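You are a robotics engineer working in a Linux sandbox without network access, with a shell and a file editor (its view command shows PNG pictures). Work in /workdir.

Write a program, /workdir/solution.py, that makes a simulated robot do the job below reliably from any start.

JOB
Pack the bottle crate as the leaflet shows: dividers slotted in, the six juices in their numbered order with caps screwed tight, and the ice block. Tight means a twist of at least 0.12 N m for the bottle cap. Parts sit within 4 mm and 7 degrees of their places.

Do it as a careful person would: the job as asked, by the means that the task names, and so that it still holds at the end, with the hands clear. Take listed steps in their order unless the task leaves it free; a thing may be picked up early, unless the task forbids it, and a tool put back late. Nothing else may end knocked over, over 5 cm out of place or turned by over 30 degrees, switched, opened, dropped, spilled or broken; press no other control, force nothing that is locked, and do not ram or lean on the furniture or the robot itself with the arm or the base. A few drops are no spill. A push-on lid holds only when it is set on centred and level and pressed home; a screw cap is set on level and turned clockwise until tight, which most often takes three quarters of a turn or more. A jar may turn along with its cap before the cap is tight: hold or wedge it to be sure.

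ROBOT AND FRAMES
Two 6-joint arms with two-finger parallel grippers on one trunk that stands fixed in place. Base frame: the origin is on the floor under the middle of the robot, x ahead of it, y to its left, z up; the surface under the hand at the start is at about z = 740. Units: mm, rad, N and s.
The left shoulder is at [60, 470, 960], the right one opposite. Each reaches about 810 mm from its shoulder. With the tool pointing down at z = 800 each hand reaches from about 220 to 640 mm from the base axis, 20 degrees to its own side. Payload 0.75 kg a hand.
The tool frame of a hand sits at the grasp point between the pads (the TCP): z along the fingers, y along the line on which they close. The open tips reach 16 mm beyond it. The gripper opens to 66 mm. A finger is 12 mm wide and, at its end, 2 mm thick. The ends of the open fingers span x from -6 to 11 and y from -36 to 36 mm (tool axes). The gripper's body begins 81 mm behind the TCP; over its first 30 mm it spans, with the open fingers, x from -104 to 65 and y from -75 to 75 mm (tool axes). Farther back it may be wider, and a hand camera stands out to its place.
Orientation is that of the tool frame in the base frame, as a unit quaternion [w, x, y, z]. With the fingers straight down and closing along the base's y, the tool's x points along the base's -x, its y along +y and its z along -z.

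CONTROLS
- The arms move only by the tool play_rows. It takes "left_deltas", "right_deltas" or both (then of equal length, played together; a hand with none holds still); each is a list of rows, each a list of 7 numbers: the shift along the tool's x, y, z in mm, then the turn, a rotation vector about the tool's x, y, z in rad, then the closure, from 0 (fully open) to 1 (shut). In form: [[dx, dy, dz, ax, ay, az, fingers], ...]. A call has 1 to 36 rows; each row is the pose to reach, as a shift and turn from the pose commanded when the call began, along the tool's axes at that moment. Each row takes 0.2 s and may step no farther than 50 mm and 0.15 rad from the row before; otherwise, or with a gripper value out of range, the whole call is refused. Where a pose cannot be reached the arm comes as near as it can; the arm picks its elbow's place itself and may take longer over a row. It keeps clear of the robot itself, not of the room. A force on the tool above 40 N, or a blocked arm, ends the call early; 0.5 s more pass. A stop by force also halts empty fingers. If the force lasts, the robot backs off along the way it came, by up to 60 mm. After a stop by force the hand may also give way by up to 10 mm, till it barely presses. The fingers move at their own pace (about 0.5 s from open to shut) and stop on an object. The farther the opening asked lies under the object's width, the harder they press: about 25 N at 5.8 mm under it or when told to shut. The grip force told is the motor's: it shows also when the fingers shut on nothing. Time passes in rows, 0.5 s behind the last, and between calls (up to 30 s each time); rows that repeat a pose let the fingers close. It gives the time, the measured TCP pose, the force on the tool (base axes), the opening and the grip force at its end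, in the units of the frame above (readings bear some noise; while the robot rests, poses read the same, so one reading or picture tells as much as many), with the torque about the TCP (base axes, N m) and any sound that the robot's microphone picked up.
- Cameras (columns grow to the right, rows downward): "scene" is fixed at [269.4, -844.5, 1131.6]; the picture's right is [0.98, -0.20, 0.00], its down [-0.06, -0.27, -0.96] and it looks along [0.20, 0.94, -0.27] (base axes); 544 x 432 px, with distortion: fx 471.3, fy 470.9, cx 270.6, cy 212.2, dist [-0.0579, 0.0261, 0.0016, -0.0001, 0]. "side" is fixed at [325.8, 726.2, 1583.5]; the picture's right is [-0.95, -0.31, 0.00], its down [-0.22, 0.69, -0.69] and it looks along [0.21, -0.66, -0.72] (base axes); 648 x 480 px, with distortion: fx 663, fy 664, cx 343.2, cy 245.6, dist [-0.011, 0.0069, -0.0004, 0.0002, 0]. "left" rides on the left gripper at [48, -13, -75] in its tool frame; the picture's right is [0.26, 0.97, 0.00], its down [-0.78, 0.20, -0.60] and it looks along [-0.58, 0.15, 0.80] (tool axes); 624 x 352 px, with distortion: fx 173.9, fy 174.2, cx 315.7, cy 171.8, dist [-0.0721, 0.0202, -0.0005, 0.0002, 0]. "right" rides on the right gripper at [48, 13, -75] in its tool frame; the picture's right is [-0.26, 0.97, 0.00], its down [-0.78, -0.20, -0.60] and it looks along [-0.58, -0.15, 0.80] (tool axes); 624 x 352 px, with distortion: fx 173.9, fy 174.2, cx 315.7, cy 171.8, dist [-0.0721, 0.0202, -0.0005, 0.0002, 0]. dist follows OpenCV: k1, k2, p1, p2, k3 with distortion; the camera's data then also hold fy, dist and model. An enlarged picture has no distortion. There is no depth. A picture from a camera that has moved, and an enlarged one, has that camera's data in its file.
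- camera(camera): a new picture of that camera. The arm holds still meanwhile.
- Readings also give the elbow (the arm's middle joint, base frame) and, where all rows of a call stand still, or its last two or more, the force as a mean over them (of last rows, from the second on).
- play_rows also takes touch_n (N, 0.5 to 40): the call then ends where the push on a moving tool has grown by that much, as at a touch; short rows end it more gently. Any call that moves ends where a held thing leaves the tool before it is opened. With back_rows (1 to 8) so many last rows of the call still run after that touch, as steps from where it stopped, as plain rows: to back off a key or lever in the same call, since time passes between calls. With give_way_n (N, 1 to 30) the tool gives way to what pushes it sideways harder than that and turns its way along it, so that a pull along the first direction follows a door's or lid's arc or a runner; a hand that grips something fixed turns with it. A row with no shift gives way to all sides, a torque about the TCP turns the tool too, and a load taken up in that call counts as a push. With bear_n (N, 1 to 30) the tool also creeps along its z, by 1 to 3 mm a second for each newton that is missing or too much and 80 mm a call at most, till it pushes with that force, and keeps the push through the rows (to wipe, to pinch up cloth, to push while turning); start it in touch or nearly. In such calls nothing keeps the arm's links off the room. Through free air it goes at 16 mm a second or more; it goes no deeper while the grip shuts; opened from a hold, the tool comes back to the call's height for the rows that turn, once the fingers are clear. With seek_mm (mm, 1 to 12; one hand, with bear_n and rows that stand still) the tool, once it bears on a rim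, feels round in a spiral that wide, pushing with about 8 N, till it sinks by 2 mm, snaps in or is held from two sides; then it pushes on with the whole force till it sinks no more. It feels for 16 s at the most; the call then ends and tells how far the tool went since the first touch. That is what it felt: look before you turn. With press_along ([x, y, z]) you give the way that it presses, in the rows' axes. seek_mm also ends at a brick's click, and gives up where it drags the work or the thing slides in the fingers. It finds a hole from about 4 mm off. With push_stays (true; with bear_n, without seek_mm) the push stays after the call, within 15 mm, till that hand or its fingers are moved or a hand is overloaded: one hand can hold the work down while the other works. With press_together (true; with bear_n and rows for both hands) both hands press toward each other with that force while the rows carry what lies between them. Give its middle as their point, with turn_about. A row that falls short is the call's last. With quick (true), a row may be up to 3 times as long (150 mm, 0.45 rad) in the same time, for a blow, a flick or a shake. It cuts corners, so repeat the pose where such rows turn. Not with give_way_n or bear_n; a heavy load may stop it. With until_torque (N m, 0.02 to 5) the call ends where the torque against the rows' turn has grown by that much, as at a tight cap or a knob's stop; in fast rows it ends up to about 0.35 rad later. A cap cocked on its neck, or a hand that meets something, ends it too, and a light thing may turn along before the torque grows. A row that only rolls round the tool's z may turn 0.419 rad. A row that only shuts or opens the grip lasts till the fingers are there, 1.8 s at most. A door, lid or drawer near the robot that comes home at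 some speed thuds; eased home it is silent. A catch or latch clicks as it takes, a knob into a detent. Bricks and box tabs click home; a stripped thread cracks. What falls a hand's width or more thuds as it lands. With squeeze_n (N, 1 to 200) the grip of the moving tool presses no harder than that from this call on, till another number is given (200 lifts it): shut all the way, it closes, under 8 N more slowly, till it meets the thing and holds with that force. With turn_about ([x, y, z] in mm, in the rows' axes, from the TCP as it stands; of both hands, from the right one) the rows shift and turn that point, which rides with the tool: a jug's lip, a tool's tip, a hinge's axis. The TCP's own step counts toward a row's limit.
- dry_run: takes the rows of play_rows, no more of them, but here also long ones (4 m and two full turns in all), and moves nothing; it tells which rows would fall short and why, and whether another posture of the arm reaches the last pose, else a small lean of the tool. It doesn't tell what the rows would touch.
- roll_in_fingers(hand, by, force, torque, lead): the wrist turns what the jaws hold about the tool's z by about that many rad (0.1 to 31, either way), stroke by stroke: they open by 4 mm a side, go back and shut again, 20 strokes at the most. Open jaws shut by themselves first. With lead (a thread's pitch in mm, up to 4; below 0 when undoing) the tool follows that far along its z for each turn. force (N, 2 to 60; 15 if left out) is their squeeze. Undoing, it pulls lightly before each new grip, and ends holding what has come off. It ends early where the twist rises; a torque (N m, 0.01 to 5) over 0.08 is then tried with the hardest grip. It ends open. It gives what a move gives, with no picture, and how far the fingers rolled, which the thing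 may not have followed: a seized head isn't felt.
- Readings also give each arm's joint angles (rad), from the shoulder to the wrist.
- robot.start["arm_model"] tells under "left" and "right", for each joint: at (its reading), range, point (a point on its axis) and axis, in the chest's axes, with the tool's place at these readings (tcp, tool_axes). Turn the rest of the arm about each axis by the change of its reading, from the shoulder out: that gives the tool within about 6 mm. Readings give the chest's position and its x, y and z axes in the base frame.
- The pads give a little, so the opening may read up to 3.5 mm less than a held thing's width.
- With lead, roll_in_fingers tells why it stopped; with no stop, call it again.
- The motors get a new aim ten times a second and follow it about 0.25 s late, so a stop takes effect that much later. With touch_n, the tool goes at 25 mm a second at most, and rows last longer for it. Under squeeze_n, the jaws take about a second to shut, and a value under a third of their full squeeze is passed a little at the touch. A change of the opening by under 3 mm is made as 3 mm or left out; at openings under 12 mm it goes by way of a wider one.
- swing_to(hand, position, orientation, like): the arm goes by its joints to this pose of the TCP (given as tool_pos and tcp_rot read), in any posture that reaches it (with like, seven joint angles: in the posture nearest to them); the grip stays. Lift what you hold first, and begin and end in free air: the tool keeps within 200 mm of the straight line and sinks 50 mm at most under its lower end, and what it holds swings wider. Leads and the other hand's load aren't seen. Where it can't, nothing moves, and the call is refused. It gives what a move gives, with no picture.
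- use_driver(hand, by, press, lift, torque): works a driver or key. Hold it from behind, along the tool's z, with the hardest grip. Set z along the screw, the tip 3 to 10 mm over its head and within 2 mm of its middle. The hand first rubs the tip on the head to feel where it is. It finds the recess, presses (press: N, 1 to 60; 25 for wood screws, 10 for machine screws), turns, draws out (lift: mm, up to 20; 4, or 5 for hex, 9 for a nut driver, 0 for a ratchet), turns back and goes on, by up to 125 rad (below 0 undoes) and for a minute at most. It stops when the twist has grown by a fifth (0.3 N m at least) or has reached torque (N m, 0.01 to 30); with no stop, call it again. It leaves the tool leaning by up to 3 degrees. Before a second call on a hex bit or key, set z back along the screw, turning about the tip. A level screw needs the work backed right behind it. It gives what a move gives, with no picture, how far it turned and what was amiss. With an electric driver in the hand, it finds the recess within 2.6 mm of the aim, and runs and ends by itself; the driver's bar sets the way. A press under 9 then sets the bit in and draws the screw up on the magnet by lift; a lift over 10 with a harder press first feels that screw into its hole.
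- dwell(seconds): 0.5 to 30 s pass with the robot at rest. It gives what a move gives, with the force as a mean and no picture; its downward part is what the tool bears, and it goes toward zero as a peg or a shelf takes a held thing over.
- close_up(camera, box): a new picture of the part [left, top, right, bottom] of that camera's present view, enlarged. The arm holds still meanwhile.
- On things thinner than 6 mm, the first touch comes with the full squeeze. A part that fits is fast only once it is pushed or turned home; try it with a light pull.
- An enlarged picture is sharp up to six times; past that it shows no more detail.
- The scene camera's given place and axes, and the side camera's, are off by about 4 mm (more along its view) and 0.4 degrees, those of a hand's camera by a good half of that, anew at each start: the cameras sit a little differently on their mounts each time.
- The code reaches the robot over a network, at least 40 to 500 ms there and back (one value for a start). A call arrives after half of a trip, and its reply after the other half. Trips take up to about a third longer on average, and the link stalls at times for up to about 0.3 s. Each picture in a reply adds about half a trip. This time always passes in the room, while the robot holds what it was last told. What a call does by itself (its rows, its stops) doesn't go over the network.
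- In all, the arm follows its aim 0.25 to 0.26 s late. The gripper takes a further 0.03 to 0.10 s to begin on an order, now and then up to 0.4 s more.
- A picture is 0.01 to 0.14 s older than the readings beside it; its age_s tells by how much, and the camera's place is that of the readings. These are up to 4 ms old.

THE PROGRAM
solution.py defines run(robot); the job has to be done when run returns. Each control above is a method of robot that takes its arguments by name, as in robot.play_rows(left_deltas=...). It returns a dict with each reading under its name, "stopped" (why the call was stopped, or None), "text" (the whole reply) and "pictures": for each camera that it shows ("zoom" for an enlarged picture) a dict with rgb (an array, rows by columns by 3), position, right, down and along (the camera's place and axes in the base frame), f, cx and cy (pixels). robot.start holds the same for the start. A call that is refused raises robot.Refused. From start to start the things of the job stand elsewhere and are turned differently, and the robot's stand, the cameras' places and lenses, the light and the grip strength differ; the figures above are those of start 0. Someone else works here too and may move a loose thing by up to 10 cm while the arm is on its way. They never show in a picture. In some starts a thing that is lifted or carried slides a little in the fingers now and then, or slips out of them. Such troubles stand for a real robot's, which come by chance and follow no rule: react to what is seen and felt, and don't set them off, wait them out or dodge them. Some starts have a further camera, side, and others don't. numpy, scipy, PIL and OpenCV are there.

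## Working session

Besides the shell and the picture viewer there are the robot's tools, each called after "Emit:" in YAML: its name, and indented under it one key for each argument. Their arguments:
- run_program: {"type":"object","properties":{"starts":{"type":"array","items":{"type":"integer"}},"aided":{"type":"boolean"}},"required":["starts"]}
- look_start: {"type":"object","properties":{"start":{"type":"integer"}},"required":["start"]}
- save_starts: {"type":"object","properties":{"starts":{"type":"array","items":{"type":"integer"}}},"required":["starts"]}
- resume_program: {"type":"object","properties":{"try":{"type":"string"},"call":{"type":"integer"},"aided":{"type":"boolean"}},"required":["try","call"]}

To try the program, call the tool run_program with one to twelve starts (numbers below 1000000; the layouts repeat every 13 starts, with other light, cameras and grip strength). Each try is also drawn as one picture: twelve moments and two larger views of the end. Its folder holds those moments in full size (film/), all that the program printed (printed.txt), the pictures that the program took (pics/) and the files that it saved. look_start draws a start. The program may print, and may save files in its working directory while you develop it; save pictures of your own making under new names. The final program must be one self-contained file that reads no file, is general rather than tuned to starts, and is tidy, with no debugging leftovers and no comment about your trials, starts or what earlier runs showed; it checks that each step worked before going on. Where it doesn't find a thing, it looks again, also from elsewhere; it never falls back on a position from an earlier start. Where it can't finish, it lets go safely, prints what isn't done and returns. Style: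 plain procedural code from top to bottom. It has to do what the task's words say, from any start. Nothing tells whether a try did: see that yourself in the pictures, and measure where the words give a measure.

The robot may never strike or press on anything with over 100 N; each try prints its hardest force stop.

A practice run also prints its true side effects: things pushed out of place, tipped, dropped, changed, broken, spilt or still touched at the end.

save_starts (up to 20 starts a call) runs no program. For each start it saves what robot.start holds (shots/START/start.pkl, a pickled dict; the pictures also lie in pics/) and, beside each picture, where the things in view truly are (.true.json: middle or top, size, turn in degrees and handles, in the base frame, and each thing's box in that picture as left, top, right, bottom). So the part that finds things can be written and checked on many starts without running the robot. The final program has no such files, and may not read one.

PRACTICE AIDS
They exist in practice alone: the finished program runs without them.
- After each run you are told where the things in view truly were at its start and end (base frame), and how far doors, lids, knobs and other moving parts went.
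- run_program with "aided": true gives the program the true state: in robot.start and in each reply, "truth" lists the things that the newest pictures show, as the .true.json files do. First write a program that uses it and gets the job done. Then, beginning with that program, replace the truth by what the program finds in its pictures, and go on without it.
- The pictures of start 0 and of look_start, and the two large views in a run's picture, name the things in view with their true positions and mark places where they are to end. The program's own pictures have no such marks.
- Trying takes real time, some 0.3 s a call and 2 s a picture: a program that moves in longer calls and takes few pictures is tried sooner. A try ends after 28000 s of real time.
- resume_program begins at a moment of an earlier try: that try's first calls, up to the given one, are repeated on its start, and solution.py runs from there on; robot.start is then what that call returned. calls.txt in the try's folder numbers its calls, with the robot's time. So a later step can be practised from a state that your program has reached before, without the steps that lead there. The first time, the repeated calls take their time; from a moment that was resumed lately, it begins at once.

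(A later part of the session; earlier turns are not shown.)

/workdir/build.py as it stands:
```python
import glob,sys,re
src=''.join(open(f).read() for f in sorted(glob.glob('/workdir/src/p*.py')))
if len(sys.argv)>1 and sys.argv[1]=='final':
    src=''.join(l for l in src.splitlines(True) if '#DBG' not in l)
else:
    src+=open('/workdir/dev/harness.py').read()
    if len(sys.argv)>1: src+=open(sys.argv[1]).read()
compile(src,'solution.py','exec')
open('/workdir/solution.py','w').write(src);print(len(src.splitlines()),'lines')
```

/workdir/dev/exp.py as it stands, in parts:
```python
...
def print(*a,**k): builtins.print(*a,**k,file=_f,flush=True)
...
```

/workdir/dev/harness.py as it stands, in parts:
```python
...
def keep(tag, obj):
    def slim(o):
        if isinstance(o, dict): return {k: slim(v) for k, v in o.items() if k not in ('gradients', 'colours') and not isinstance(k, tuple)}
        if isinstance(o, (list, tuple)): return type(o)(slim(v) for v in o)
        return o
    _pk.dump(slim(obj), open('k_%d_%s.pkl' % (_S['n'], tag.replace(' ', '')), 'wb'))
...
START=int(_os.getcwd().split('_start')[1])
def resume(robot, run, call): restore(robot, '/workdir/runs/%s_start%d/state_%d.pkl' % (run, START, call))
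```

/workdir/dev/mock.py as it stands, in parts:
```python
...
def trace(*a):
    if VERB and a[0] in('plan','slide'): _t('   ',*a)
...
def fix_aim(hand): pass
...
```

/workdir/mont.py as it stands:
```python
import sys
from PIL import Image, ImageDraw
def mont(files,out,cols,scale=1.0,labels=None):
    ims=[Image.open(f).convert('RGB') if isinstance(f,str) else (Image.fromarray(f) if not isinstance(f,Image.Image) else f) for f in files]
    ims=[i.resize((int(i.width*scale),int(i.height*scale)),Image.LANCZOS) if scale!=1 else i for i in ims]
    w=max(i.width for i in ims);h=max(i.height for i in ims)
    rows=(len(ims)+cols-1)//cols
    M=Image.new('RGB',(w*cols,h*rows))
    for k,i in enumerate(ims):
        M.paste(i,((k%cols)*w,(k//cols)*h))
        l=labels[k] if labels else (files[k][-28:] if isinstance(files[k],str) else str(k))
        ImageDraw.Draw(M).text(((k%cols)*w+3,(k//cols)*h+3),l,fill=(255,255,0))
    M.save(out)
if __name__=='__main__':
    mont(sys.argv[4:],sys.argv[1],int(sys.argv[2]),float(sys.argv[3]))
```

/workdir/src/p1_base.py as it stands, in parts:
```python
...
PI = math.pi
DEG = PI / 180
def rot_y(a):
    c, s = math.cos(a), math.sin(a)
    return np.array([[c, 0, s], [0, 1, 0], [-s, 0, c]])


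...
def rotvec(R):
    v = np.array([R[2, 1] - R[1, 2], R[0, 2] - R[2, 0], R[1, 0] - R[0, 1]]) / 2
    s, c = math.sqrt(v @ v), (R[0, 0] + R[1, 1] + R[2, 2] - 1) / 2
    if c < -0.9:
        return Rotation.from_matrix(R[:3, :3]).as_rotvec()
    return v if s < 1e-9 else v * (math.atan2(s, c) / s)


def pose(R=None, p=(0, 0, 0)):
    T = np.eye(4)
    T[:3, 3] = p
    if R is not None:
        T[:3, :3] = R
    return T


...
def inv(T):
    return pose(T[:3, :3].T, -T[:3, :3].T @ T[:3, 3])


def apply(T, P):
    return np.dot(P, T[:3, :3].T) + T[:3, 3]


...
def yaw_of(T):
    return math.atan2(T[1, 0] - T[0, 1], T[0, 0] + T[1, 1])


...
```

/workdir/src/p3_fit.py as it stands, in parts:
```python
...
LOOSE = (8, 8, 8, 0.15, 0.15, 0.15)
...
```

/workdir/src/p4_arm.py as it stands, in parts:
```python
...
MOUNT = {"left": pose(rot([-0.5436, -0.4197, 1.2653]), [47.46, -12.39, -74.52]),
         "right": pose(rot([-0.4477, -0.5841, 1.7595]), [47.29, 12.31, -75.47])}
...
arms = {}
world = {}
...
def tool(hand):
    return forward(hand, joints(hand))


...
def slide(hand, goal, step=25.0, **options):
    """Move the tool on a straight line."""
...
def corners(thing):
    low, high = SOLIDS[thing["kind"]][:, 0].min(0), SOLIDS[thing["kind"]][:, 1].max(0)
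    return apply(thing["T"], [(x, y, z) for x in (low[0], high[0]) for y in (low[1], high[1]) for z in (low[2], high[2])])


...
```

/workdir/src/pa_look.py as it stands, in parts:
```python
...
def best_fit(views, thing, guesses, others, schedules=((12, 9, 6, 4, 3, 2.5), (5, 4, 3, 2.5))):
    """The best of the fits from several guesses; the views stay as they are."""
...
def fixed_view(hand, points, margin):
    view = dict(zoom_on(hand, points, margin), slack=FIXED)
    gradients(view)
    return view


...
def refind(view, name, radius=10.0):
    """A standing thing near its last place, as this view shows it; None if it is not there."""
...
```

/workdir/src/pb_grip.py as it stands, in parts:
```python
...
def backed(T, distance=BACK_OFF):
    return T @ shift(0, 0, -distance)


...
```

Emit:
run_program:
  starts: [1,2,3,4]
  aided: true

```text
start 1: the program ran to its end; ended at 355 s after 251 calls; force stops 0; side effects: none; picture: runs/021_start1/film.png
truly, at the start (base frame, mm): bottle crate middle [387.0, -65.0, 773.0], turned 174.0 degrees; long divider middle [654.0, -289.0, 775.0], turned -98.0 degrees; short divider middle [583.0, -279.0, 775.0], turned -98.0 degrees; short divider middle [618.0, -284.0, 775.0], turned -98.0 degrees; ice block middle [581.0, -64.0, 784.0], turned -1.0 degrees; juice bottle middle [609.0, 224.0, 804.0], turned 17.0 degrees; juice bottle middle [645.0, -149.0, 804.0], turned 95.0 degrees; juice bottle middle [418.0, 129.0, 804.0], turned -145.0 degrees; juice bottle middle [639.0, 42.0, 804.0], turned 119.0 degrees; juice bottle middle [592.0, 143.0, 804.0], turned 53.0 degrees; juice bottle middle [331.0, 217.0, 804.0], turned -93.0 degrees; bottle cap middle [522.0, -211.0, 748.0], turned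 -10.0 degrees; bottle cap middle [458.0, -228.0, 748.0], turned -30.0 degrees; bottle cap middle [516.0, -295.0, 748.0], turned -20.0 degrees; bottle cap middle [539.0, 22.0, 748.0], turned -82.0 degrees; bottle cap middle [277.0, -227.0, 748.0], turned 27.0 degrees
truly, at the end (base frame, mm): bottle crate middle [347.0, -61.0, 773.0], turned 173.0 degrees; long divider middle [363.0, -63.0, 775.0], turned 172.0 degrees; short divider middle [336.0, -59.0, 775.0], turned -97.0 degrees; short divider middle [390.0, -67.0, 775.0], turned -97.0 degrees; ice block middle [581.0, -64.0, 784.0], turned -1.0 degrees; juice bottle middle [423.0, -42.0, 810.0], turned -6.0 degrees; juice bottle middle [688.0, -142.0, 804.0], turned -153.0 degrees; juice bottle middle [418.0, 129.0, 804.0], turned -145.0 degrees; juice bottle middle [639.0, 42.0, 804.0], turned 119.0 degrees; juice bottle middle [592.0, 143.0, 804.0], turned 53.0 degrees; juice bottle middle [331.0, 217.0, 804.0], turned -93.0 degrees; bottle cap middle [522.0, -211.0, 748.0], turned -10.0 degrees; bottle cap middle [458.0, -228.0, 748.0], turned -30.0 degrees; bottle cap middle [516.0, -295.0, 748.0], turned -20.0 degrees; bottle cap middle [539.0, 22.0, 748.0], turned -82.0 degrees; bottle cap middle [277.0, -227.0, 748.0], turned 27.0 degrees
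EXC ", line 1887, in put_in_crate
    pick(plan)
    ~~~~^^^^^^
  File "solution.py", line 1555, in pick
    take_hold(hand, name, THICKNESS[thing["kind"]])
    ~~~~~~~~~^^^^^^^^^^^^^^^^^^^^^^^^^^^^^^^^^^^^^^
  File "solution.py", line 1547, in take_hold
    raise Moved(name)
<run_path>.Moved: bottle 2

start 2: the program ran to its end; ended at 1049 s after 740 calls; force stops 0; side effects: day cap5 is still touched; picture: runs/021_start2/film.png
truly, at the start (base frame, mm): bottle crate middle [536.0, -14.0, 773.0], turned -95.0 degrees; long divider middle [697.0, -311.0, 775.0], turned -85.0 degrees; short divider middle [626.0, -318.0, 775.0], turned -85.0 degrees; short divider middle [662.0, -314.0, 775.0], turned -85.0 degrees; ice block middle [643.0, -13.0, 784.0], turned 93.0 degrees; juice bottle middle [398.0, 60.0, 804.0], turned -39.0 degrees; juice bottle middle [452.0, 237.0, 804.0], turned -104.0 degrees; juice bottle middle [272.0, 223.0, 804.0], turned -147.0 degrees; juice bottle middle [670.0, 170.0, 804.0], turned -76.0 degrees; juice bottle middle [550.0, 174.0, 804.0], turned 97.0 degrees; juice bottle middle [667.0, 91.0, 804.0], turned 104.0 degrees; bottle cap middle [507.0, -185.0, 748.0], turned -84.0 degrees; bottle cap middle [339.0, -266.0, 748.0], turned 26.0 degrees; bottle cap middle [423.0, -181.0, 748.0], turned -77.0 degrees; bottle cap middle [315.0, -148.0, 748.0], turned -50.0 degrees; bottle cap middle [362.0, -77.0, 748.0], turned -27.0 degrees
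truly, at the end (base frame, mm): bottle crate middle [351.0, -35.0, 773.0], turned -51.0 degrees; long divider middle [341.0, -22.0, 775.0], turned -51.0 degrees; short divider middle [359.0, -45.0, 775.0], turned -141.0 degrees; short divider middle [323.0, 0.0, 775.0], turned -141.0 degrees; ice block middle [643.0, -13.0, 784.0], turned 93.0 degrees; juice bottle middle [284.0, 2.0, 810.0], turned -49.0 degrees; juice bottle middle [319.0, -42.0, 810.0], turned -139.0 degrees; juice bottle middle [355.0, -84.0, 810.0], turned 126.0 degrees; juice bottle middle [328.0, 39.0, 810.0], turned -140.0 degrees; juice bottle middle [364.0, -5.0, 810.0], turned 37.0 degrees; juice bottle middle [398.0, -48.0, 810.0], turned 125.0 degrees; bottle cap middle [507.0, -185.0, 748.0], turned -84.0 degrees; bottle cap middle [355.0, -84.0, 872.0], turned 151.0 degrees; bottle cap middle [423.0, -181.0, 748.0], turned -77.0 degrees; bottle cap middle [315.0, -148.0, 748.0], turned -50.0 degrees; bottle cap middle [319.0, -42.0, 871.0], turned 40.0 degrees
EXC ext_bottle()
    ~~~~~~~~~~~~~~~^^
  File "solution.py", line 2041, in cap_next_bottle
    screw_on(plan, bottle)
    ~~~~~~~~^^^^^^^^^^^^^^
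  File "solution.py", line 1977, in screw_on
    raise Trouble(f"the cap does not go on the {bottle}")
<run_path>.Trouble: the cap does not go on the bottle 6

start 3: the program ran to its end; ended at 331 s after 198 calls; force stops 0; side effects: none; picture: runs/021_start3/film.png
truly, at the start (base frame, mm): bottle crate middle [539.0, -22.0, 773.0], turned -89.0 degrees; long divider middle [663.0, -258.0, 775.0], turned -99.0 degrees; short divider middle [592.0, -247.0, 775.0], turned -99.0 degrees; short divider middle [628.0, -253.0, 775.0], turned -99.0 degrees; ice block middle [644.0, -52.0, 784.0], turned -93.0 degrees; juice bottle middle [680.0, 184.0, 804.0], turned -82.0 degrees; juice bottle middle [376.0, 173.0, 804.0], turned 26.0 degrees; juice bottle middle [583.0, 214.0, 804.0], turned 118.0 degrees; juice bottle middle [472.0, 156.0, 804.0], turned -16.0 degrees; juice bottle middle [400.0, 64.0, 804.0], turned 75.0 degrees; juice bottle middle [385.0, 281.0, 804.0], turned 16.0 degrees; bottle cap middle [273.0, -57.0, 748.0], turned -177.0 degrees; bottle cap middle [410.0, -287.0, 748.0], turned -170.0 degrees; bottle cap middle [370.0, -225.0, 748.0], turned -93.0 degrees; bottle cap middle [320.0, 21.0, 748.0], turned 106.0 degrees; bottle cap middle [431.0, -54.0, 748.0], turned -41.0 degrees
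truly, at the end (base frame, mm): bottle crate middle [370.0, -42.0, 773.0], turned -75.0 degrees; long divider middle [366.0, -27.0, 775.0], turned -75.0 degrees; short divider middle [373.0, -53.0, 775.0], turned -165.0 degrees; short divider middle [359.0, 1.0, 775.0], turned -165.0 degrees; ice block middle [644.0, -52.0, 784.0], turned -93.0 degrees; juice bottle middle [725.0, 134.0, 764.0], turned -161.0 degrees; juice bottle middle [376.0, 173.0, 804.0], turned 26.0 degrees; juice bottle middle [583.0, 214.0, 804.0], turned 118.0 degrees; juice bottle middle [472.0, 156.0, 804.0], turned -16.0 degrees; juice bottle middle [267.0, 142.0, 804.0], turned 82.0 degrees; juice bottle middle [385.0, 281.0, 804.0], turned 16.0 degrees; bottle cap middle [273.0, -57.0, 748.0], turned -177.0 degrees; bottle cap middle [410.0, -287.0, 748.0], turned -170.0 degrees; bottle cap middle [370.0, -225.0, 748.0], turned -93.0 degrees; bottle cap middle [257.0, -141.0, 748.0], turned -160.0 degrees; bottle cap middle [476.0, -222.0, 748.0], turned -46.0 degrees
EXC ", line 1887, in put_in_crate
    pick(plan)
    ~~~~^^^^^^
  File "solution.py", line 1555, in pick
    take_hold(hand, name, THICKNESS[thing["kind"]])
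    ~~~~~~~~~^^^^^^^^^^^^^^^^^^^^^^^^^^^^^^^^^^^^^^
  File "solution.py", line 1547, in take_hold
    raise Moved(name)
<run_path>.Moved: bottle 1

start 4: the program ran to its end; ended at 717 s after 622 calls; force stops 0; side effects: day cap3 is still touched; picture: runs/021_start4/film.png
truly, at the start (base frame, mm): bottle crate middle [571.0, 6.0, 773.0], turned -173.0 degrees; long divider middle [679.0, -211.0, 775.0], turned -78.0 degrees; short divider middle [609.0, -227.0, 775.0], turned -78.0 degrees; short divider middle [644.0, -219.0, 775.0], turned -78.0 degrees; ice block middle [506.0, -176.0, 784.0], turned 104.0 degrees; juice bottle middle [588.0, 250.0, 804.0], turned -10.0 degrees; juice bottle middle [319.0, 339.0, 804.0], turned 64.0 degrees; juice bottle middle [314.0, 214.0, 804.0], turned -43.0 degrees; juice bottle middle [608.0, 326.0, 804.0], turned 64.0 degrees; juice bottle middle [689.0, 284.0, 804.0], turned -158.0 degrees; juice bottle middle [466.0, 273.0, 804.0], turned 71.0 degrees; bottle cap middle [678.0, 142.0, 748.0], turned 128.0 degrees; bottle cap middle [341.0, -198.0, 748.0], turned 162.0 degrees; bottle cap middle [387.0, -73.0, 748.0], turned 13.0 degrees; bottle cap middle [410.0, 169.0, 748.0], turned -71.0 degrees; bottle cap middle [499.0, 157.0, 748.0], turned 91.0 degrees
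truly, at the end (base frame, mm): bottle crate middle [330.0, -21.0, 773.0], turned -114.0 degrees; long divider middle [336.0, -6.0, 775.0], turned -114.0 degrees; short divider middle [325.0, -31.0, 775.0], turned -24.0 degrees; short divider middle [348.0, 20.0, 775.0], turned -24.0 degrees; ice block middle [497.0, -178.0, 784.0], turned 94.0 degrees; juice bottle middle [332.0, 56.0, 810.0], turned -26.0 degrees; juice bottle middle [310.0, 4.0, 810.0], turned 66.0 degrees; juice bottle middle [287.0, -48.0, 810.0], turned -25.0 degrees; juice bottle middle [385.0, 32.0, 810.0], turned 66.0 degrees; juice bottle middle [363.0, -19.0, 810.0], turned 156.0 degrees; juice bottle middle [337.0, -68.0, 810.0], turned 71.0 degrees; bottle cap middle [678.0, 142.0, 748.0], turned 128.0 degrees; bottle cap middle [337.0, -68.0, 869.0], turned -123.0 degrees; bottle cap middle [363.0, -19.0, 869.0], turned 63.0 degrees; bottle cap middle [323.0, 46.0, 894.0], turned 68.0 degrees; bottle cap middle [499.0, 157.0, 748.0], turned 91.0 degrees
EXC ext_bottle()
    ~~~~~~~~~~~~~~~^^
  File "solution.py", line 2041, in cap_next_bottle
    screw_on(plan, bottle)
    ~~~~~~~~^^^^^^^^^^^^^^
  File "solution.py", line 1977, in screw_on
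    raise Trouble(f"the cap does not go on the {bottle}")
<run_path>.Trouble: the cap does not go on the bottle 1
```

```bash
cd /workdir; cat o.sh; for s in 1 3; do echo == $s; grep -v "^ \|^Trace\|CHECKP" runs/021_start$s/out.txt | tail -22 | cut -c1-230; done
```

```text
#!/bin/bash
# usage: o.sh run [grep -v pattern]
grep -vE "${2:-XXXX}" /workdir/runs/$1/out.txt | sed -E 's/\.0,/,/g;s/\.0]/]/g;s/ +/ /g;s/\[ /[/g;s/ c[0-9]+ / /' | cut -c1-${3:-200}
== 1
#220 t316 c32 line up [-1.2  1.  -4.9] [-0.4  0.3 -0.5]
#221 t320 c32 lowered 74.00 [ 0.2  1.6 -0.8] [0.6, -0.8, 0.0]
#223 t320 c32 held bottle 1 [0.76] 2 in hand [ 0.4 -0.1 -0.7] [ 0.3 -0.3  0.7] TRUE [423.0, -40.0, 874.0] y-7.0 t1 err [-3.5  1.8  2.1] -1.3
#223 t320 c32 line up [ 0.   1.3 -1.5] [-0.3 -0.1 -0.6]
#228 t324 c33 held bottle 1 [0.71] 2 in hand [ 0.2 -0.1 -0.5] [-0.  -0.1  0. ] TRUE [423.0, -40.0, 875.0] y-6.0 t0 err [-3.7  1.1  2.6] -1.6
#228 t324 c33 line up [-0.1  1.7 -0.9] [-0.  0.  0.]
#233 t328 c34 held bottle 1 [0.72] 2 in hand [-0.3  0.1  0.6] [-0.1  0.2 -0.3] TRUE [422.0, -41.0, 876.0] y-6.0 t0 err [-2.7  1.3  1.6] -1.2
#233 t328 c34 line up [0.3 0.5 1.9] [1.  0.3 0.6]
#234 t331 c34 lowered 54.00 [-1.6  1.1 -3.3] [6.5, -9.7, -2.5]
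#236 t331 c34 held bottle 1 [0.76] 2 in hand [ 0.1 -0.1 -0.2] [ 0.  -0.1  0.3] TRUE [420.0, -39.0, 851.0] y-7.0 t1 err [-2.8  0.8  2.2] -1.2
#236 t331 c34 entered [-2.9  2.  -4.7] [-0.   0.2 -0.6]
#237 t334 c34 lowered 18.00 [ 0.2  1.  -0.1] [1.5, -0.2, 1.0]
#238 t335 c34 lowered 4.00 [ 0.6 -0.4  4.4] [-0.8, 2.4, 2.9]
#244 t342 c35 seated bottle 1 2 [ 2.4 -1.4  0.8] [-1.3 -1.1  1. ] 0.76 349 [0.2 0.2 0.3] TRUE [423.0, -42.0, 810.0] y-6.0 t0 err [-3.2  0.7  1.6] -0.9
#244 t342 c35 plan bottle 2 right lean 24.00 cost 1.06 drop 0.00 <363.1 -33.7 747.0 y-7.9 t0.2> []
#246 t349 c36 refind bottle 2 right <642.1 -148.5 739.9 y2.6 t0.8> 0.78 267 moved [-1.6  0.9 -0.1] TRUE [645.0, -149.0, 804.0] y95.0 t0 err [-2.2  1.  -0.1] -2.4
#250 t354 c36 at grip bottle 2 [2.5 0.9 2.5] [-0.1  0.4  0.1]
#251 t355 c36 shut bottle 2 0.00 19.00
#251 t355 c36 EXC Traceback (most recent call last):
<run_path>.Moved: bottle 2

#251 t355 c36 END
== 3
#167 t292 c31 line up [-0.2 -1.3  1.2] [0.5 0.3 0.3]
#172 t297 c32 held short a [0.92] 2 in hand [-0.1 -0.  -0.4] [-0.1  0.  -0.1] TRUE [373.0, -55.0, 843.0] y-165.0 t1 err [-7.4  1.3  0.9] 0.3
#172 t297 c32 line up [-0.4  0.  -0.1] [ 0.  -0.1  0.2]
#173 t300 c32 lowered 54.00 [0.8 1.1 4. ] [0.3, 0.3, 5.1]
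#176 t301 c32 held short a [0.96] 2 in hand [ 0.2  0.2 -0.1] [ 0.2 -0.3 -0.1] TRUE [374.0, -54.0, 844.0] y-165.0 t1 err [-8.5  2.   0.9] 0.2
#176 t301 c32 line up [-1.2 -1.2  1. ] [-0.2  0.5  0.2]
#181 t306 c32 held short a [0.93] 2 in hand [0.3 0.3 0.2] [ 0.2 -0.3 -0.1] TRUE [372.0, -55.0, 842.0] y-166.0 t1 err [-7.6  2.   1.1] 1.0
#181 t306 c32 line up [ 0.4 -0.7 -0.2] [ 0.3  0.  -0. ]
#182 t309 c32 lowered 54.00 [0.2 1.2 1.9] [-0.7, -0.2, 1.4]
#184 t309 c33 held short a [0.89] 2 in hand [-0.9 -1.1  0.6] [-0.8  1.   0.6] TRUE [373.0, -54.0, 824.0] y-165.0 t1 err [-7.2  1.  -0.3] -0.2
#184 t309 c33 entered [-0.8 -0.1  1.7] [-0.8  0.2 -0.4]
#185 t312 c33 lowered 18.00 [0.2 0.2 2.1] [0.9, 0.8, 1.3]
#186 t314 c33 lowered 4.00 [0.4 0.6 1.6] [0.7, 0.0, 3.1]
#191 t318 c33 seated short a 2 [-1.8 -0.2  0.4] [ 0.2  0.1 -0.3] 0.93 174 [0.4 0.2 0.2] TRUE [373.0, -53.0, 775.0] y-165.0 t0 err [-5.1  0.7  0. ] -0.2
#191 t318 c34 plan bottle 1 left lean 35.00 cost 1.36 drop 0.00 <317.3 20.9 746.0 y15.1 t0.2> []
#193 t324 c34 refind bottle 1 left <674.0 184.5 738.7 y7.6 t0.8> 0.74 252 moved [-2.4  0.1 -1.3] TRUE [680.0, 184.0, 804.0] y-82.0 t0 err [-5.1  0.3 -1.3] -0.4
#197 t330 c34 at grip bottle 1 [ 1.5 -0.8  1.2] [0.  0.  0.2]
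#198 t331 c34 shut bottle 1 0.00 25.40
#198 t331 c34 EXC Traceback (most recent call last):
<run_path>.Moved: bottle 1

#198 t331 c34 END
```

View /workdir/runs/021_start3/film.png

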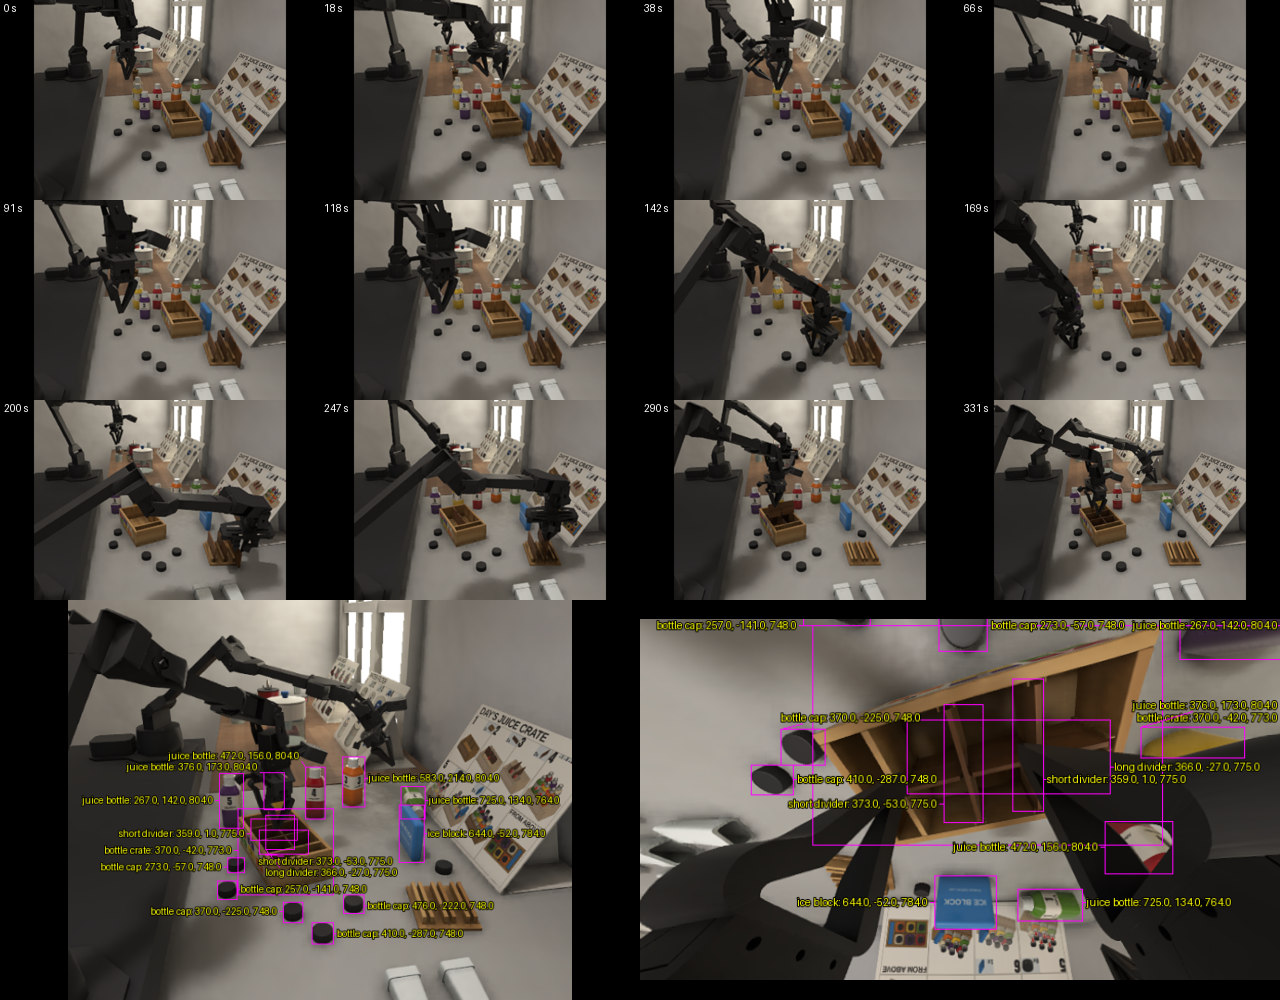

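```bash
cd /workdir; ls runs/021_start3 | grep -v "^o0\|^state" ; tail -8 runs/021_start3/calls.txt | cut -c1-260; ls runs/021_start3/film; cat runs/021_start3/printed.txt | head -20
```

```text
calls.txt
film
film.png
out.txt
pics
printed.txt
solution.py
191 318.9 s close_up
192 324.2 s play_rows
193 324.6 s close_up
194 326.3 s play_rows
195 328.0 s play_rows
196 329.0 s play_rows
197 330.1 s play_rows
198 331.3 s play_rows
00_0s.png
01_18s.png
02_38s.png
03_66s.png
04_91s.png
05_118s.png
06_142s.png
07_169s.png
08_200s.png
09_247s.png
10_290s.png
11_331s.png
EXC ", line 1887, in put_in_crate
    pick(plan)
    ~~~~^^^^^^
  File "solution.py", line 1555, in pick
    take_hold(hand, name, THICKNESS[thing["kind"]])
    ~~~~~~~~~^^^^^^^^^^^^^^^^^^^^^^^^^^^^^^^^^^^^^^
  File "solution.py", line 1547, in take_hold
    raise Moved(name)
<run_path>.Moved: bottle 1
```

```bash
cd /workdir; cat > dev/t4.py <<'E'
def dev_run(robot):
    for k in range(2):
        r=robot.camera(camera='left' if START==3 else 'right')
        p=list(r['pictures'].values())[0]; cv2.imwrite('look%d.png'%k,p['rgb'][...,::-1])
        print([(t['centre'],t['yaw'],t['tilt']) for t in r['truth'] if t['name']=='juice bottle' and t['centre'][0]>600] if isinstance(r['truth'],list) else r['truth'])
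        robot.dwell(seconds=1)
E
python3 build.py dev/t4.py
```

```text
2141 lines
```

Emit:
resume_program:
  try: "021_start3"
  call: 194
  aided: true

```text
start 3: the program ran to its end; ended at 331 s after 4 calls; force stops 0; side effects: none; picture: runs/022_start3/film.png
truly, at the start (base frame, mm): bottle crate middle [539.0, -22.0, 773.0], turned -89.0 degrees; long divider middle [663.0, -258.0, 775.0], turned -99.0 degrees; short divider middle [592.0, -247.0, 775.0], turned -99.0 degrees; short divider middle [628.0, -253.0, 775.0], turned -99.0 degrees; ice block middle [644.0, -52.0, 784.0], turned -93.0 degrees; juice bottle middle [680.0, 184.0, 804.0], turned -82.0 degrees; juice bottle middle [376.0, 173.0, 804.0], turned 26.0 degrees; juice bottle middle [583.0, 214.0, 804.0], turned 118.0 degrees; juice bottle middle [472.0, 156.0, 804.0], turned -16.0 degrees; juice bottle middle [400.0, 64.0, 804.0], turned 75.0 degrees; juice bottle middle [385.0, 281.0, 804.0], turned 16.0 degrees; bottle cap middle [273.0, -57.0, 748.0], turned -177.0 degrees; bottle cap middle [410.0, -287.0, 748.0], turned -170.0 degrees; bottle cap middle [370.0, -225.0, 748.0], turned -93.0 degrees; bottle cap middle [320.0, 21.0, 748.0], turned 106.0 degrees; bottle cap middle [431.0, -54.0, 748.0], turned -41.0 degrees
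truly, at the end (base frame, mm): bottle crate middle [370.0, -42.0, 773.0], turned -75.0 degrees; long divider middle [366.0, -27.0, 775.0], turned -75.0 degrees; short divider middle [373.0, -53.0, 775.0], turned -165.0 degrees; short divider middle [359.0, 1.0, 775.0], turned -165.0 degrees; ice block middle [644.0, -52.0, 784.0], turned -93.0 degrees; juice bottle middle [680.0, 184.0, 804.0], turned -82.0 degrees; juice bottle middle [376.0, 173.0, 804.0], turned 26.0 degrees; juice bottle middle [583.0, 214.0, 804.0], turned 118.0 degrees; juice bottle middle [472.0, 156.0, 804.0], turned -16.0 degrees; juice bottle middle [267.0, 142.0, 804.0], turned 82.0 degrees; juice bottle middle [385.0, 281.0, 804.0], turned 16.0 degrees; bottle cap middle [273.0, -57.0, 748.0], turned -177.0 degrees; bottle cap middle [410.0, -287.0, 748.0], turned -170.0 degrees; bottle cap middle [370.0, -225.0, 748.0], turned -93.0 degrees; bottle cap middle [257.0, -141.0, 748.0], turned -160.0 degrees; bottle cap middle [476.0, -222.0, 748.0], turned -46.0 degrees
[([680.0, 184.0, 804.0], -82.0, 0)]
[([680.0, 184.0, 804.0], -82.0, 0)]
```

Emit:
resume_program:
  try: "021_start3"
  call: 195
  aided: true

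```text
start 3: the program ran to its end; ended at 333 s after 4 calls; force stops 0; side effects: none; picture: runs/023_start3/film.png
truly, at the start (base frame, mm): bottle crate middle [539.0, -22.0, 773.0], turned -89.0 degrees; long divider middle [663.0, -258.0, 775.0], turned -99.0 degrees; short divider middle [592.0, -247.0, 775.0], turned -99.0 degrees; short divider middle [628.0, -253.0, 775.0], turned -99.0 degrees; ice block middle [644.0, -52.0, 784.0], turned -93.0 degrees; juice bottle middle [680.0, 184.0, 804.0], turned -82.0 degrees; juice bottle middle [376.0, 173.0, 804.0], turned 26.0 degrees; juice bottle middle [583.0, 214.0, 804.0], turned 118.0 degrees; juice bottle middle [472.0, 156.0, 804.0], turned -16.0 degrees; juice bottle middle [400.0, 64.0, 804.0], turned 75.0 degrees; juice bottle middle [385.0, 281.0, 804.0], turned 16.0 degrees; bottle cap middle [273.0, -57.0, 748.0], turned -177.0 degrees; bottle cap middle [410.0, -287.0, 748.0], turned -170.0 degrees; bottle cap middle [370.0, -225.0, 748.0], turned -93.0 degrees; bottle cap middle [320.0, 21.0, 748.0], turned 106.0 degrees; bottle cap middle [431.0, -54.0, 748.0], turned -41.0 degrees
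truly, at the end (base frame, mm): bottle crate middle [370.0, -42.0, 773.0], turned -75.0 degrees; long divider middle [366.0, -27.0, 775.0], turned -75.0 degrees; short divider middle [373.0, -53.0, 775.0], turned -165.0 degrees; short divider middle [359.0, 1.0, 775.0], turned -165.0 degrees; ice block middle [644.0, -52.0, 784.0], turned -93.0 degrees; juice bottle middle [680.0, 184.0, 804.0], turned -82.0 degrees; juice bottle middle [376.0, 173.0, 804.0], turned 26.0 degrees; juice bottle middle [583.0, 214.0, 804.0], turned 118.0 degrees; juice bottle middle [472.0, 156.0, 804.0], turned -16.0 degrees; juice bottle middle [267.0, 142.0, 804.0], turned 82.0 degrees; juice bottle middle [385.0, 281.0, 804.0], turned 16.0 degrees; bottle cap middle [273.0, -57.0, 748.0], turned -177.0 degrees; bottle cap middle [410.0, -287.0, 748.0], turned -170.0 degrees; bottle cap middle [370.0, -225.0, 748.0], turned -93.0 degrees; bottle cap middle [257.0, -141.0, 748.0], turned -160.0 degrees; bottle cap middle [476.0, -222.0, 748.0], turned -46.0 degrees
[([680.0, 184.0, 804.0], -82.0, 0)]
[([680.0, 184.0, 804.0], -82.0, 0)]
```

Emit:
resume_program:
  try: "021_start3"
  call: 197
  aided: true

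```text
start 3: the program ran to its end; ended at 335 s after 4 calls; force stops 0; side effects: none; picture: runs/024_start3/film.png
truly, at the start (base frame, mm): bottle crate middle [539.0, -22.0, 773.0], turned -89.0 degrees; long divider middle [663.0, -258.0, 775.0], turned -99.0 degrees; short divider middle [592.0, -247.0, 775.0], turned -99.0 degrees; short divider middle [628.0, -253.0, 775.0], turned -99.0 degrees; ice block middle [644.0, -52.0, 784.0], turned -93.0 degrees; juice bottle middle [680.0, 184.0, 804.0], turned -82.0 degrees; juice bottle middle [376.0, 173.0, 804.0], turned 26.0 degrees; juice bottle middle [583.0, 214.0, 804.0], turned 118.0 degrees; juice bottle middle [472.0, 156.0, 804.0], turned -16.0 degrees; juice bottle middle [400.0, 64.0, 804.0], turned 75.0 degrees; juice bottle middle [385.0, 281.0, 804.0], turned 16.0 degrees; bottle cap middle [273.0, -57.0, 748.0], turned -177.0 degrees; bottle cap middle [410.0, -287.0, 748.0], turned -170.0 degrees; bottle cap middle [370.0, -225.0, 748.0], turned -93.0 degrees; bottle cap middle [320.0, 21.0, 748.0], turned 106.0 degrees; bottle cap middle [431.0, -54.0, 748.0], turned -41.0 degrees
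truly, at the end (base frame, mm): bottle crate middle [370.0, -42.0, 773.0], turned -75.0 degrees; long divider middle [366.0, -27.0, 775.0], turned -75.0 degrees; short divider middle [373.0, -53.0, 775.0], turned -165.0 degrees; short divider middle [359.0, 1.0, 775.0], turned -165.0 degrees; ice block middle [644.0, -52.0, 784.0], turned -93.0 degrees; juice bottle middle [680.0, 184.0, 804.0], turned -82.0 degrees; juice bottle middle [376.0, 173.0, 804.0], turned 26.0 degrees; juice bottle middle [583.0, 214.0, 804.0], turned 118.0 degrees; juice bottle middle [472.0, 156.0, 804.0], turned -16.0 degrees; juice bottle middle [267.0, 142.0, 804.0], turned 82.0 degrees; juice bottle middle [385.0, 281.0, 804.0], turned 16.0 degrees; bottle cap middle [273.0, -57.0, 748.0], turned -177.0 degrees; bottle cap middle [410.0, -287.0, 748.0], turned -170.0 degrees; bottle cap middle [370.0, -225.0, 748.0], turned -93.0 degrees; bottle cap middle [257.0, -141.0, 748.0], turned -160.0 degrees; bottle cap middle [476.0, -222.0, 748.0], turned -46.0 degrees
[([680.0, 184.0, 804.0], -82.0, 0)]
[([680.0, 184.0, 804.0], -82.0, 0)]
```

```bash
cd /workdir; cat > dev/t4.py <<'E'
def dev_run(robot):
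    for k,c in enumerate((0.35,0.45,0.55,0.62,0.7,1.0)):
        r=robot.play_rows(left_deltas=[[0,0,0,0,0,0,c]])
        z=robot.close_up(camera='left',box=[200,60,440,200]); cv2.imwrite('look%d.png'%k,z['pictures']['zoom']['rgb'][...,::-1])
        print(c,r['left_width'],r['left_grip_force'],r['left_contact_force'],[(t['centre'],t['yaw'],t['tilt']) for t in z['truth'] if t['name']=='juice bottle' and t['centre'][0]>600])
E
python3 build.py dev/t4.py
```

```text
2140 lines
```

Emit:
resume_program:
  try: "021_start3"
  call: 197
  aided: true

```text
start 3: the program ran to its end; ended at 340 s after 12 calls; force stops 0; side effects: day bottle0 is still touched; picture: runs/025_start3/film.png
truly, at the start (base frame, mm): bottle crate middle [539.0, -22.0, 773.0], turned -89.0 degrees; long divider middle [663.0, -258.0, 775.0], turned -99.0 degrees; short divider middle [592.0, -247.0, 775.0], turned -99.0 degrees; short divider middle [628.0, -253.0, 775.0], turned -99.0 degrees; ice block middle [644.0, -52.0, 784.0], turned -93.0 degrees; juice bottle middle [680.0, 184.0, 804.0], turned -82.0 degrees; juice bottle middle [376.0, 173.0, 804.0], turned 26.0 degrees; juice bottle middle [583.0, 214.0, 804.0], turned 118.0 degrees; juice bottle middle [472.0, 156.0, 804.0], turned -16.0 degrees; juice bottle middle [400.0, 64.0, 804.0], turned 75.0 degrees; juice bottle middle [385.0, 281.0, 804.0], turned 16.0 degrees; bottle cap middle [273.0, -57.0, 748.0], turned -177.0 degrees; bottle cap middle [410.0, -287.0, 748.0], turned -170.0 degrees; bottle cap middle [370.0, -225.0, 748.0], turned -93.0 degrees; bottle cap middle [320.0, 21.0, 748.0], turned 106.0 degrees; bottle cap middle [431.0, -54.0, 748.0], turned -41.0 degrees
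truly, at the end (base frame, mm): bottle crate middle [370.0, -42.0, 773.0], turned -75.0 degrees; long divider middle [366.0, -27.0, 775.0], turned -75.0 degrees; short divider middle [373.0, -53.0, 775.0], turned -165.0 degrees; short divider middle [359.0, 1.0, 775.0], turned -165.0 degrees; ice block middle [644.0, -52.0, 784.0], turned -93.0 degrees; juice bottle middle [685.0, 182.0, 804.0], turned -98.0 degrees; juice bottle middle [376.0, 173.0, 804.0], turned 26.0 degrees; juice bottle middle [583.0, 214.0, 804.0], turned 118.0 degrees; juice bottle middle [472.0, 156.0, 804.0], turned -16.0 degrees; juice bottle middle [267.0, 142.0, 804.0], turned 82.0 degrees; juice bottle middle [385.0, 281.0, 804.0], turned 16.0 degrees; bottle cap middle [273.0, -57.0, 748.0], turned -177.0 degrees; bottle cap middle [410.0, -287.0, 748.0], turned -170.0 degrees; bottle cap middle [370.0, -225.0, 748.0], turned -93.0 degrees; bottle cap middle [257.0, -141.0, 748.0], turned -160.0 degrees; bottle cap middle [476.0, -222.0, 748.0], turned -46.0 degrees
0.35 43.0 0.2 [-3.3, 1.2, 0.6] [([680.0, 184.0, 804.0], -82.0, 0)]
0.45 36.1 0.9 [-2.7, 0.0, 1.7] [([679.0, 184.0, 804.0], -82.0, 0)]
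0.55 29.8 0.0 [-2.4, 0.5, 0.6] [([685.0, 181.0, 804.0], -98.0, 0)]
0.62 26.7 5.9 [-5.1, 1.6, 1.5] [([685.0, 182.0, 804.0], -98.0, 0)]
0.7 26.2 31.4 [-5.4, 1.7, 1.7] [([685.0, 182.0, 804.0], -98.0, 0)]
1.0 26.2 31.2 [-4.8, 1.7, 3.2] [([685.0, 182.0, 804.0], -98.0, 0)]
```

```bash
cd /workdir; python3 mont.py m.png 3 0.7 runs/025_start3/look?.png
```

```text
(no output)
```

View /workdir/m.png

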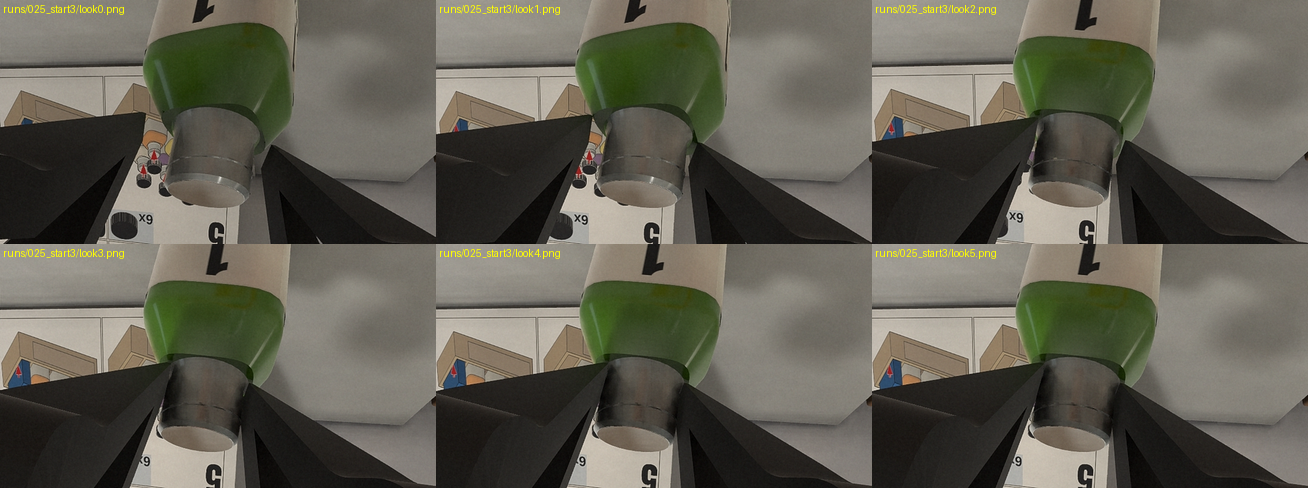

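```bash
cd /workdir; cat > dev/t4.py <<'E'
def dev_run(robot):
    resume(robot,'021',191); hand='left'; name='bottle 1'
    arms[hand].update(aim_known=False); arms[hand]['closure']=1-49/66
    fix_aim(hand)
    T0=tool(hand)
    for back in (0,20,40,65):
        slide(hand,backed(T0,back))
        v=fixed_view(hand,corners(world[name]),18); f=refind(v,name); keep('v%d'%back,(v,f,tool(hand)))
        trace(back,'neck in T0',apply(inv(T0)@f['T'],(0,0,116)),'in tool',apply(inv(tool(hand))@f['T'],(0,0,116)), 'heading',yaw_of(T0@pose(rot_y(PI)))/DEG)
        g=best_fit([v],dict(f,slack=LOOSE),[f['T']],[])
        trace('   loose',apply(inv(T0)@g['T'],(0,0,116)),g['T'],g['score'])
    trace(arms[hand]['offset']*1000, (inv(MOUNT[hand])@arms[hand]['mount'])[:3,3],rotvec(inv(MOUNT[hand])@arms[hand]['mount'])/DEG,(inv(MOUNT[hand])@arms[hand]['measured_mount'])[:3,3],rotvec(inv(MOUNT[hand])@arms[hand]['measured_mount'])/DEG)
E
python3 build.py dev/t4.py; grep sightings runs/021_start*/out.txt | cut -c1-420
```

```text
2147 lines
runs/021_start1/out.txt:#45 t98 c10 sightings [('l', 0.95, 1.6), ('l', 0.98, 0.8), ('l', 0.97, 0.9), ('l', 1.0, 1.4), ('l', 1.0, 1.3), ('r', 0.96, 1.3), ('r', 0.99, 0.9), ('r', 1.0, 1.0), ('r', 0.95, 0.8), ('r', 0.9, 1.0)] [array([ 12.5,  -6.5,   8.9, -24.7,  -4.7,  18.4]), array([-28.3,  -4.1,  -2. ,  71.2,  35.7, -69.8])]
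runs/021_start2/out.txt:#43 t90 c10 sightings [('l', 0.89, 0.9), ('l', 0.95, 1.5), ('l', 0.99, 1.4), ('l', 0.96, 0.8), ('l', 0.99, 1.4), ('r', 0.96, 1.6), ('r', 0.99, 1.4), ('r', 0.97, 1.0), ('r', 0.98, 1.3), ('r', 0.99, 1.5)] [array([-17.2,  -9.6,  11.2,  40.4,   0.5,  79.1]), array([ -6.8,  -5.3,   7. ,  19.7,  -4.4, -24.4])]
runs/021_start3/out.txt:#43 t91 c10 sightings [('l', 0.98, 1.7), ('l', 0.98, 1.7), ('l', 0.99, 1.4), ('l', 0.99, 1.6), ('l', 1.0, 1.0), ('r', 0.99, 2.0), ('r', 0.99, 2.0), ('r', 0.97, 1.2), ('r', 0.98, 1.4), ('r', 0.99, 1.5)] [array([ 34.4,  12. , -13. , -96.6,  36.3, -18.9]), array([ 13.1,   1. ,   3.4, -34.3,  23.7, -27. ])]
runs/021_start4/out.txt:#42 t76 c10 sightings [('l', 0.99, 1.2), ('l', 0.99, 1.0), ('l', 0.96, 2.0), ('l', 0.97, 1.2), ('l', 1.0, 0.5), ('r', 0.99, 1.5), ('r', 0.98, 1.0), ('r', 0.98, 0.6), ('r', 0.96, 1.0), ('r', 1.0, 1.1)] [array([  1.4,  -4.2,   8.8, -19.3,  11.3,  15.4]), array([ 12.8,   1.9,  -4.8, -15.9,   4.9, -45. ])]
```

Emit:
resume_program:
  try: "021_start3"
  call: 197
  aided: true

```text
start 3: the program ran to its end; ended at 338 s after 9 calls; force stops 0; side effects: none; picture: runs/026_start3/film.png
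truly, at the start (base frame, mm): bottle crate middle [539.0, -22.0, 773.0], turned -89.0 degrees; long divider middle [663.0, -258.0, 775.0], turned -99.0 degrees; short divider middle [592.0, -247.0, 775.0], turned -99.0 degrees; short divider middle [628.0, -253.0, 775.0], turned -99.0 degrees; ice block middle [644.0, -52.0, 784.0], turned -93.0 degrees; juice bottle middle [680.0, 184.0, 804.0], turned -82.0 degrees; juice bottle middle [376.0, 173.0, 804.0], turned 26.0 degrees; juice bottle middle [583.0, 214.0, 804.0], turned 118.0 degrees; juice bottle middle [472.0, 156.0, 804.0], turned -16.0 degrees; juice bottle middle [400.0, 64.0, 804.0], turned 75.0 degrees; juice bottle middle [385.0, 281.0, 804.0], turned 16.0 degrees; bottle cap middle [273.0, -57.0, 748.0], turned -177.0 degrees; bottle cap middle [410.0, -287.0, 748.0], turned -170.0 degrees; bottle cap middle [370.0, -225.0, 748.0], turned -93.0 degrees; bottle cap middle [320.0, 21.0, 748.0], turned 106.0 degrees; bottle cap middle [431.0, -54.0, 748.0], turned -41.0 degrees
truly, at the end (base frame, mm): bottle crate middle [370.0, -42.0, 773.0], turned -75.0 degrees; long divider middle [366.0, -27.0, 775.0], turned -75.0 degrees; short divider middle [373.0, -53.0, 775.0], turned -165.0 degrees; short divider middle [359.0, 1.0, 775.0], turned -165.0 degrees; ice block middle [644.0, -52.0, 784.0], turned -93.0 degrees; juice bottle middle [680.0, 184.0, 804.0], turned -82.0 degrees; juice bottle middle [376.0, 173.0, 804.0], turned 26.0 degrees; juice bottle middle [583.0, 214.0, 804.0], turned 118.0 degrees; juice bottle middle [472.0, 156.0, 804.0], turned -16.0 degrees; juice bottle middle [267.0, 142.0, 804.0], turned 82.0 degrees; juice bottle middle [385.0, 281.0, 804.0], turned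 16.0 degrees; bottle cap middle [273.0, -57.0, 748.0], turned -177.0 degrees; bottle cap middle [410.0, -287.0, 748.0], turned -170.0 degrees; bottle cap middle [370.0, -225.0, 748.0], turned -93.0 degrees; bottle cap middle [257.0, -141.0, 748.0], turned -160.0 degrees; bottle cap middle [476.0, -222.0, 748.0], turned -46.0 degrees
```

```bash
cd /workdir; ./o.sh 026_start3 XXX 250; python3 mont.py m.png 2 1 runs/026_start3/o00*.jpg
```

```text
#194 t332 refind bottle 1 left <673.7 184.6 738.7 y8.3 t1.2> 0.73 239 moved [-2.7 0.1 -1.2] TRUE [680, 184, 804] y-82.0 t0 err [-5. 0.5 -1.3] 0.3
#194 t332 0 neck in T0 [1.5 0.9 8.7] in tool [1.4 0.8 8.8] heading -23.11
#194 t332 loose [-0.2 1.4 10. ] <673.6 184.7 738.7 y8.4 t1.1> 0.69
#196 t334 refind bottle 1 left <673.7 184.7 738.8 y8.0 t1.1> 0.72 247 moved [-2.7 0.3 -1.2] TRUE [680, 184, 804] y-82.0 t0 err [-5.1 0.5 -1.2] -0.0
#196 t334 20 neck in T0 [1.5 1. 8.7] in tool [1.2 -0. 27.5] heading -23.11
#196 t334 loose [-0.9 1.9 11.4] <673.0 184.9 738.1 y6.3 t2.2> 0.71
#198 t336 refind bottle 1 left <674.2 184.5 738.4 y8.2 t0.9> 0.68 257 moved [-2.2 0.1 -1.6] TRUE [680, 184, 804] y-82.0 t0 err [-5. 0.1 -1.6] 0.2
#198 t336 40 neck in T0 [1.3 1. 9.3] in tool [0.9 0.3 48.6] heading -23.11
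#198 t336 loose [-0.4 1. 10.9] <674.0 184.5 738.1 y8.3 t1.2> 0.68
#200 t338 refind bottle 1 left <674.6 184.5 738.6 y8.4 t0.7> 0.69 266 moved [-1.8 0.1 -1.3] TRUE [680, 184, 804] y-82.0 t0 err [-4.7 0.1 -1.4] 0.4
#200 t338 65 neck in T0 [0.9 1.2 9.3] in tool [-0. 0.8 73.1] heading -23.11
#200 t338 loose [-0.6 1.1 11.4] <674.3 184.5 737.8 y8.4 t1.3> 0.68
#200 t338 [34.4 12. -13. -96.6 36.3 -18.9] [1.4 1.5 0.4] [0.1 0.2 -0.1] [1.6 1.3 0.3] [0. 0.1 -0.1]
#200 t338 END
```

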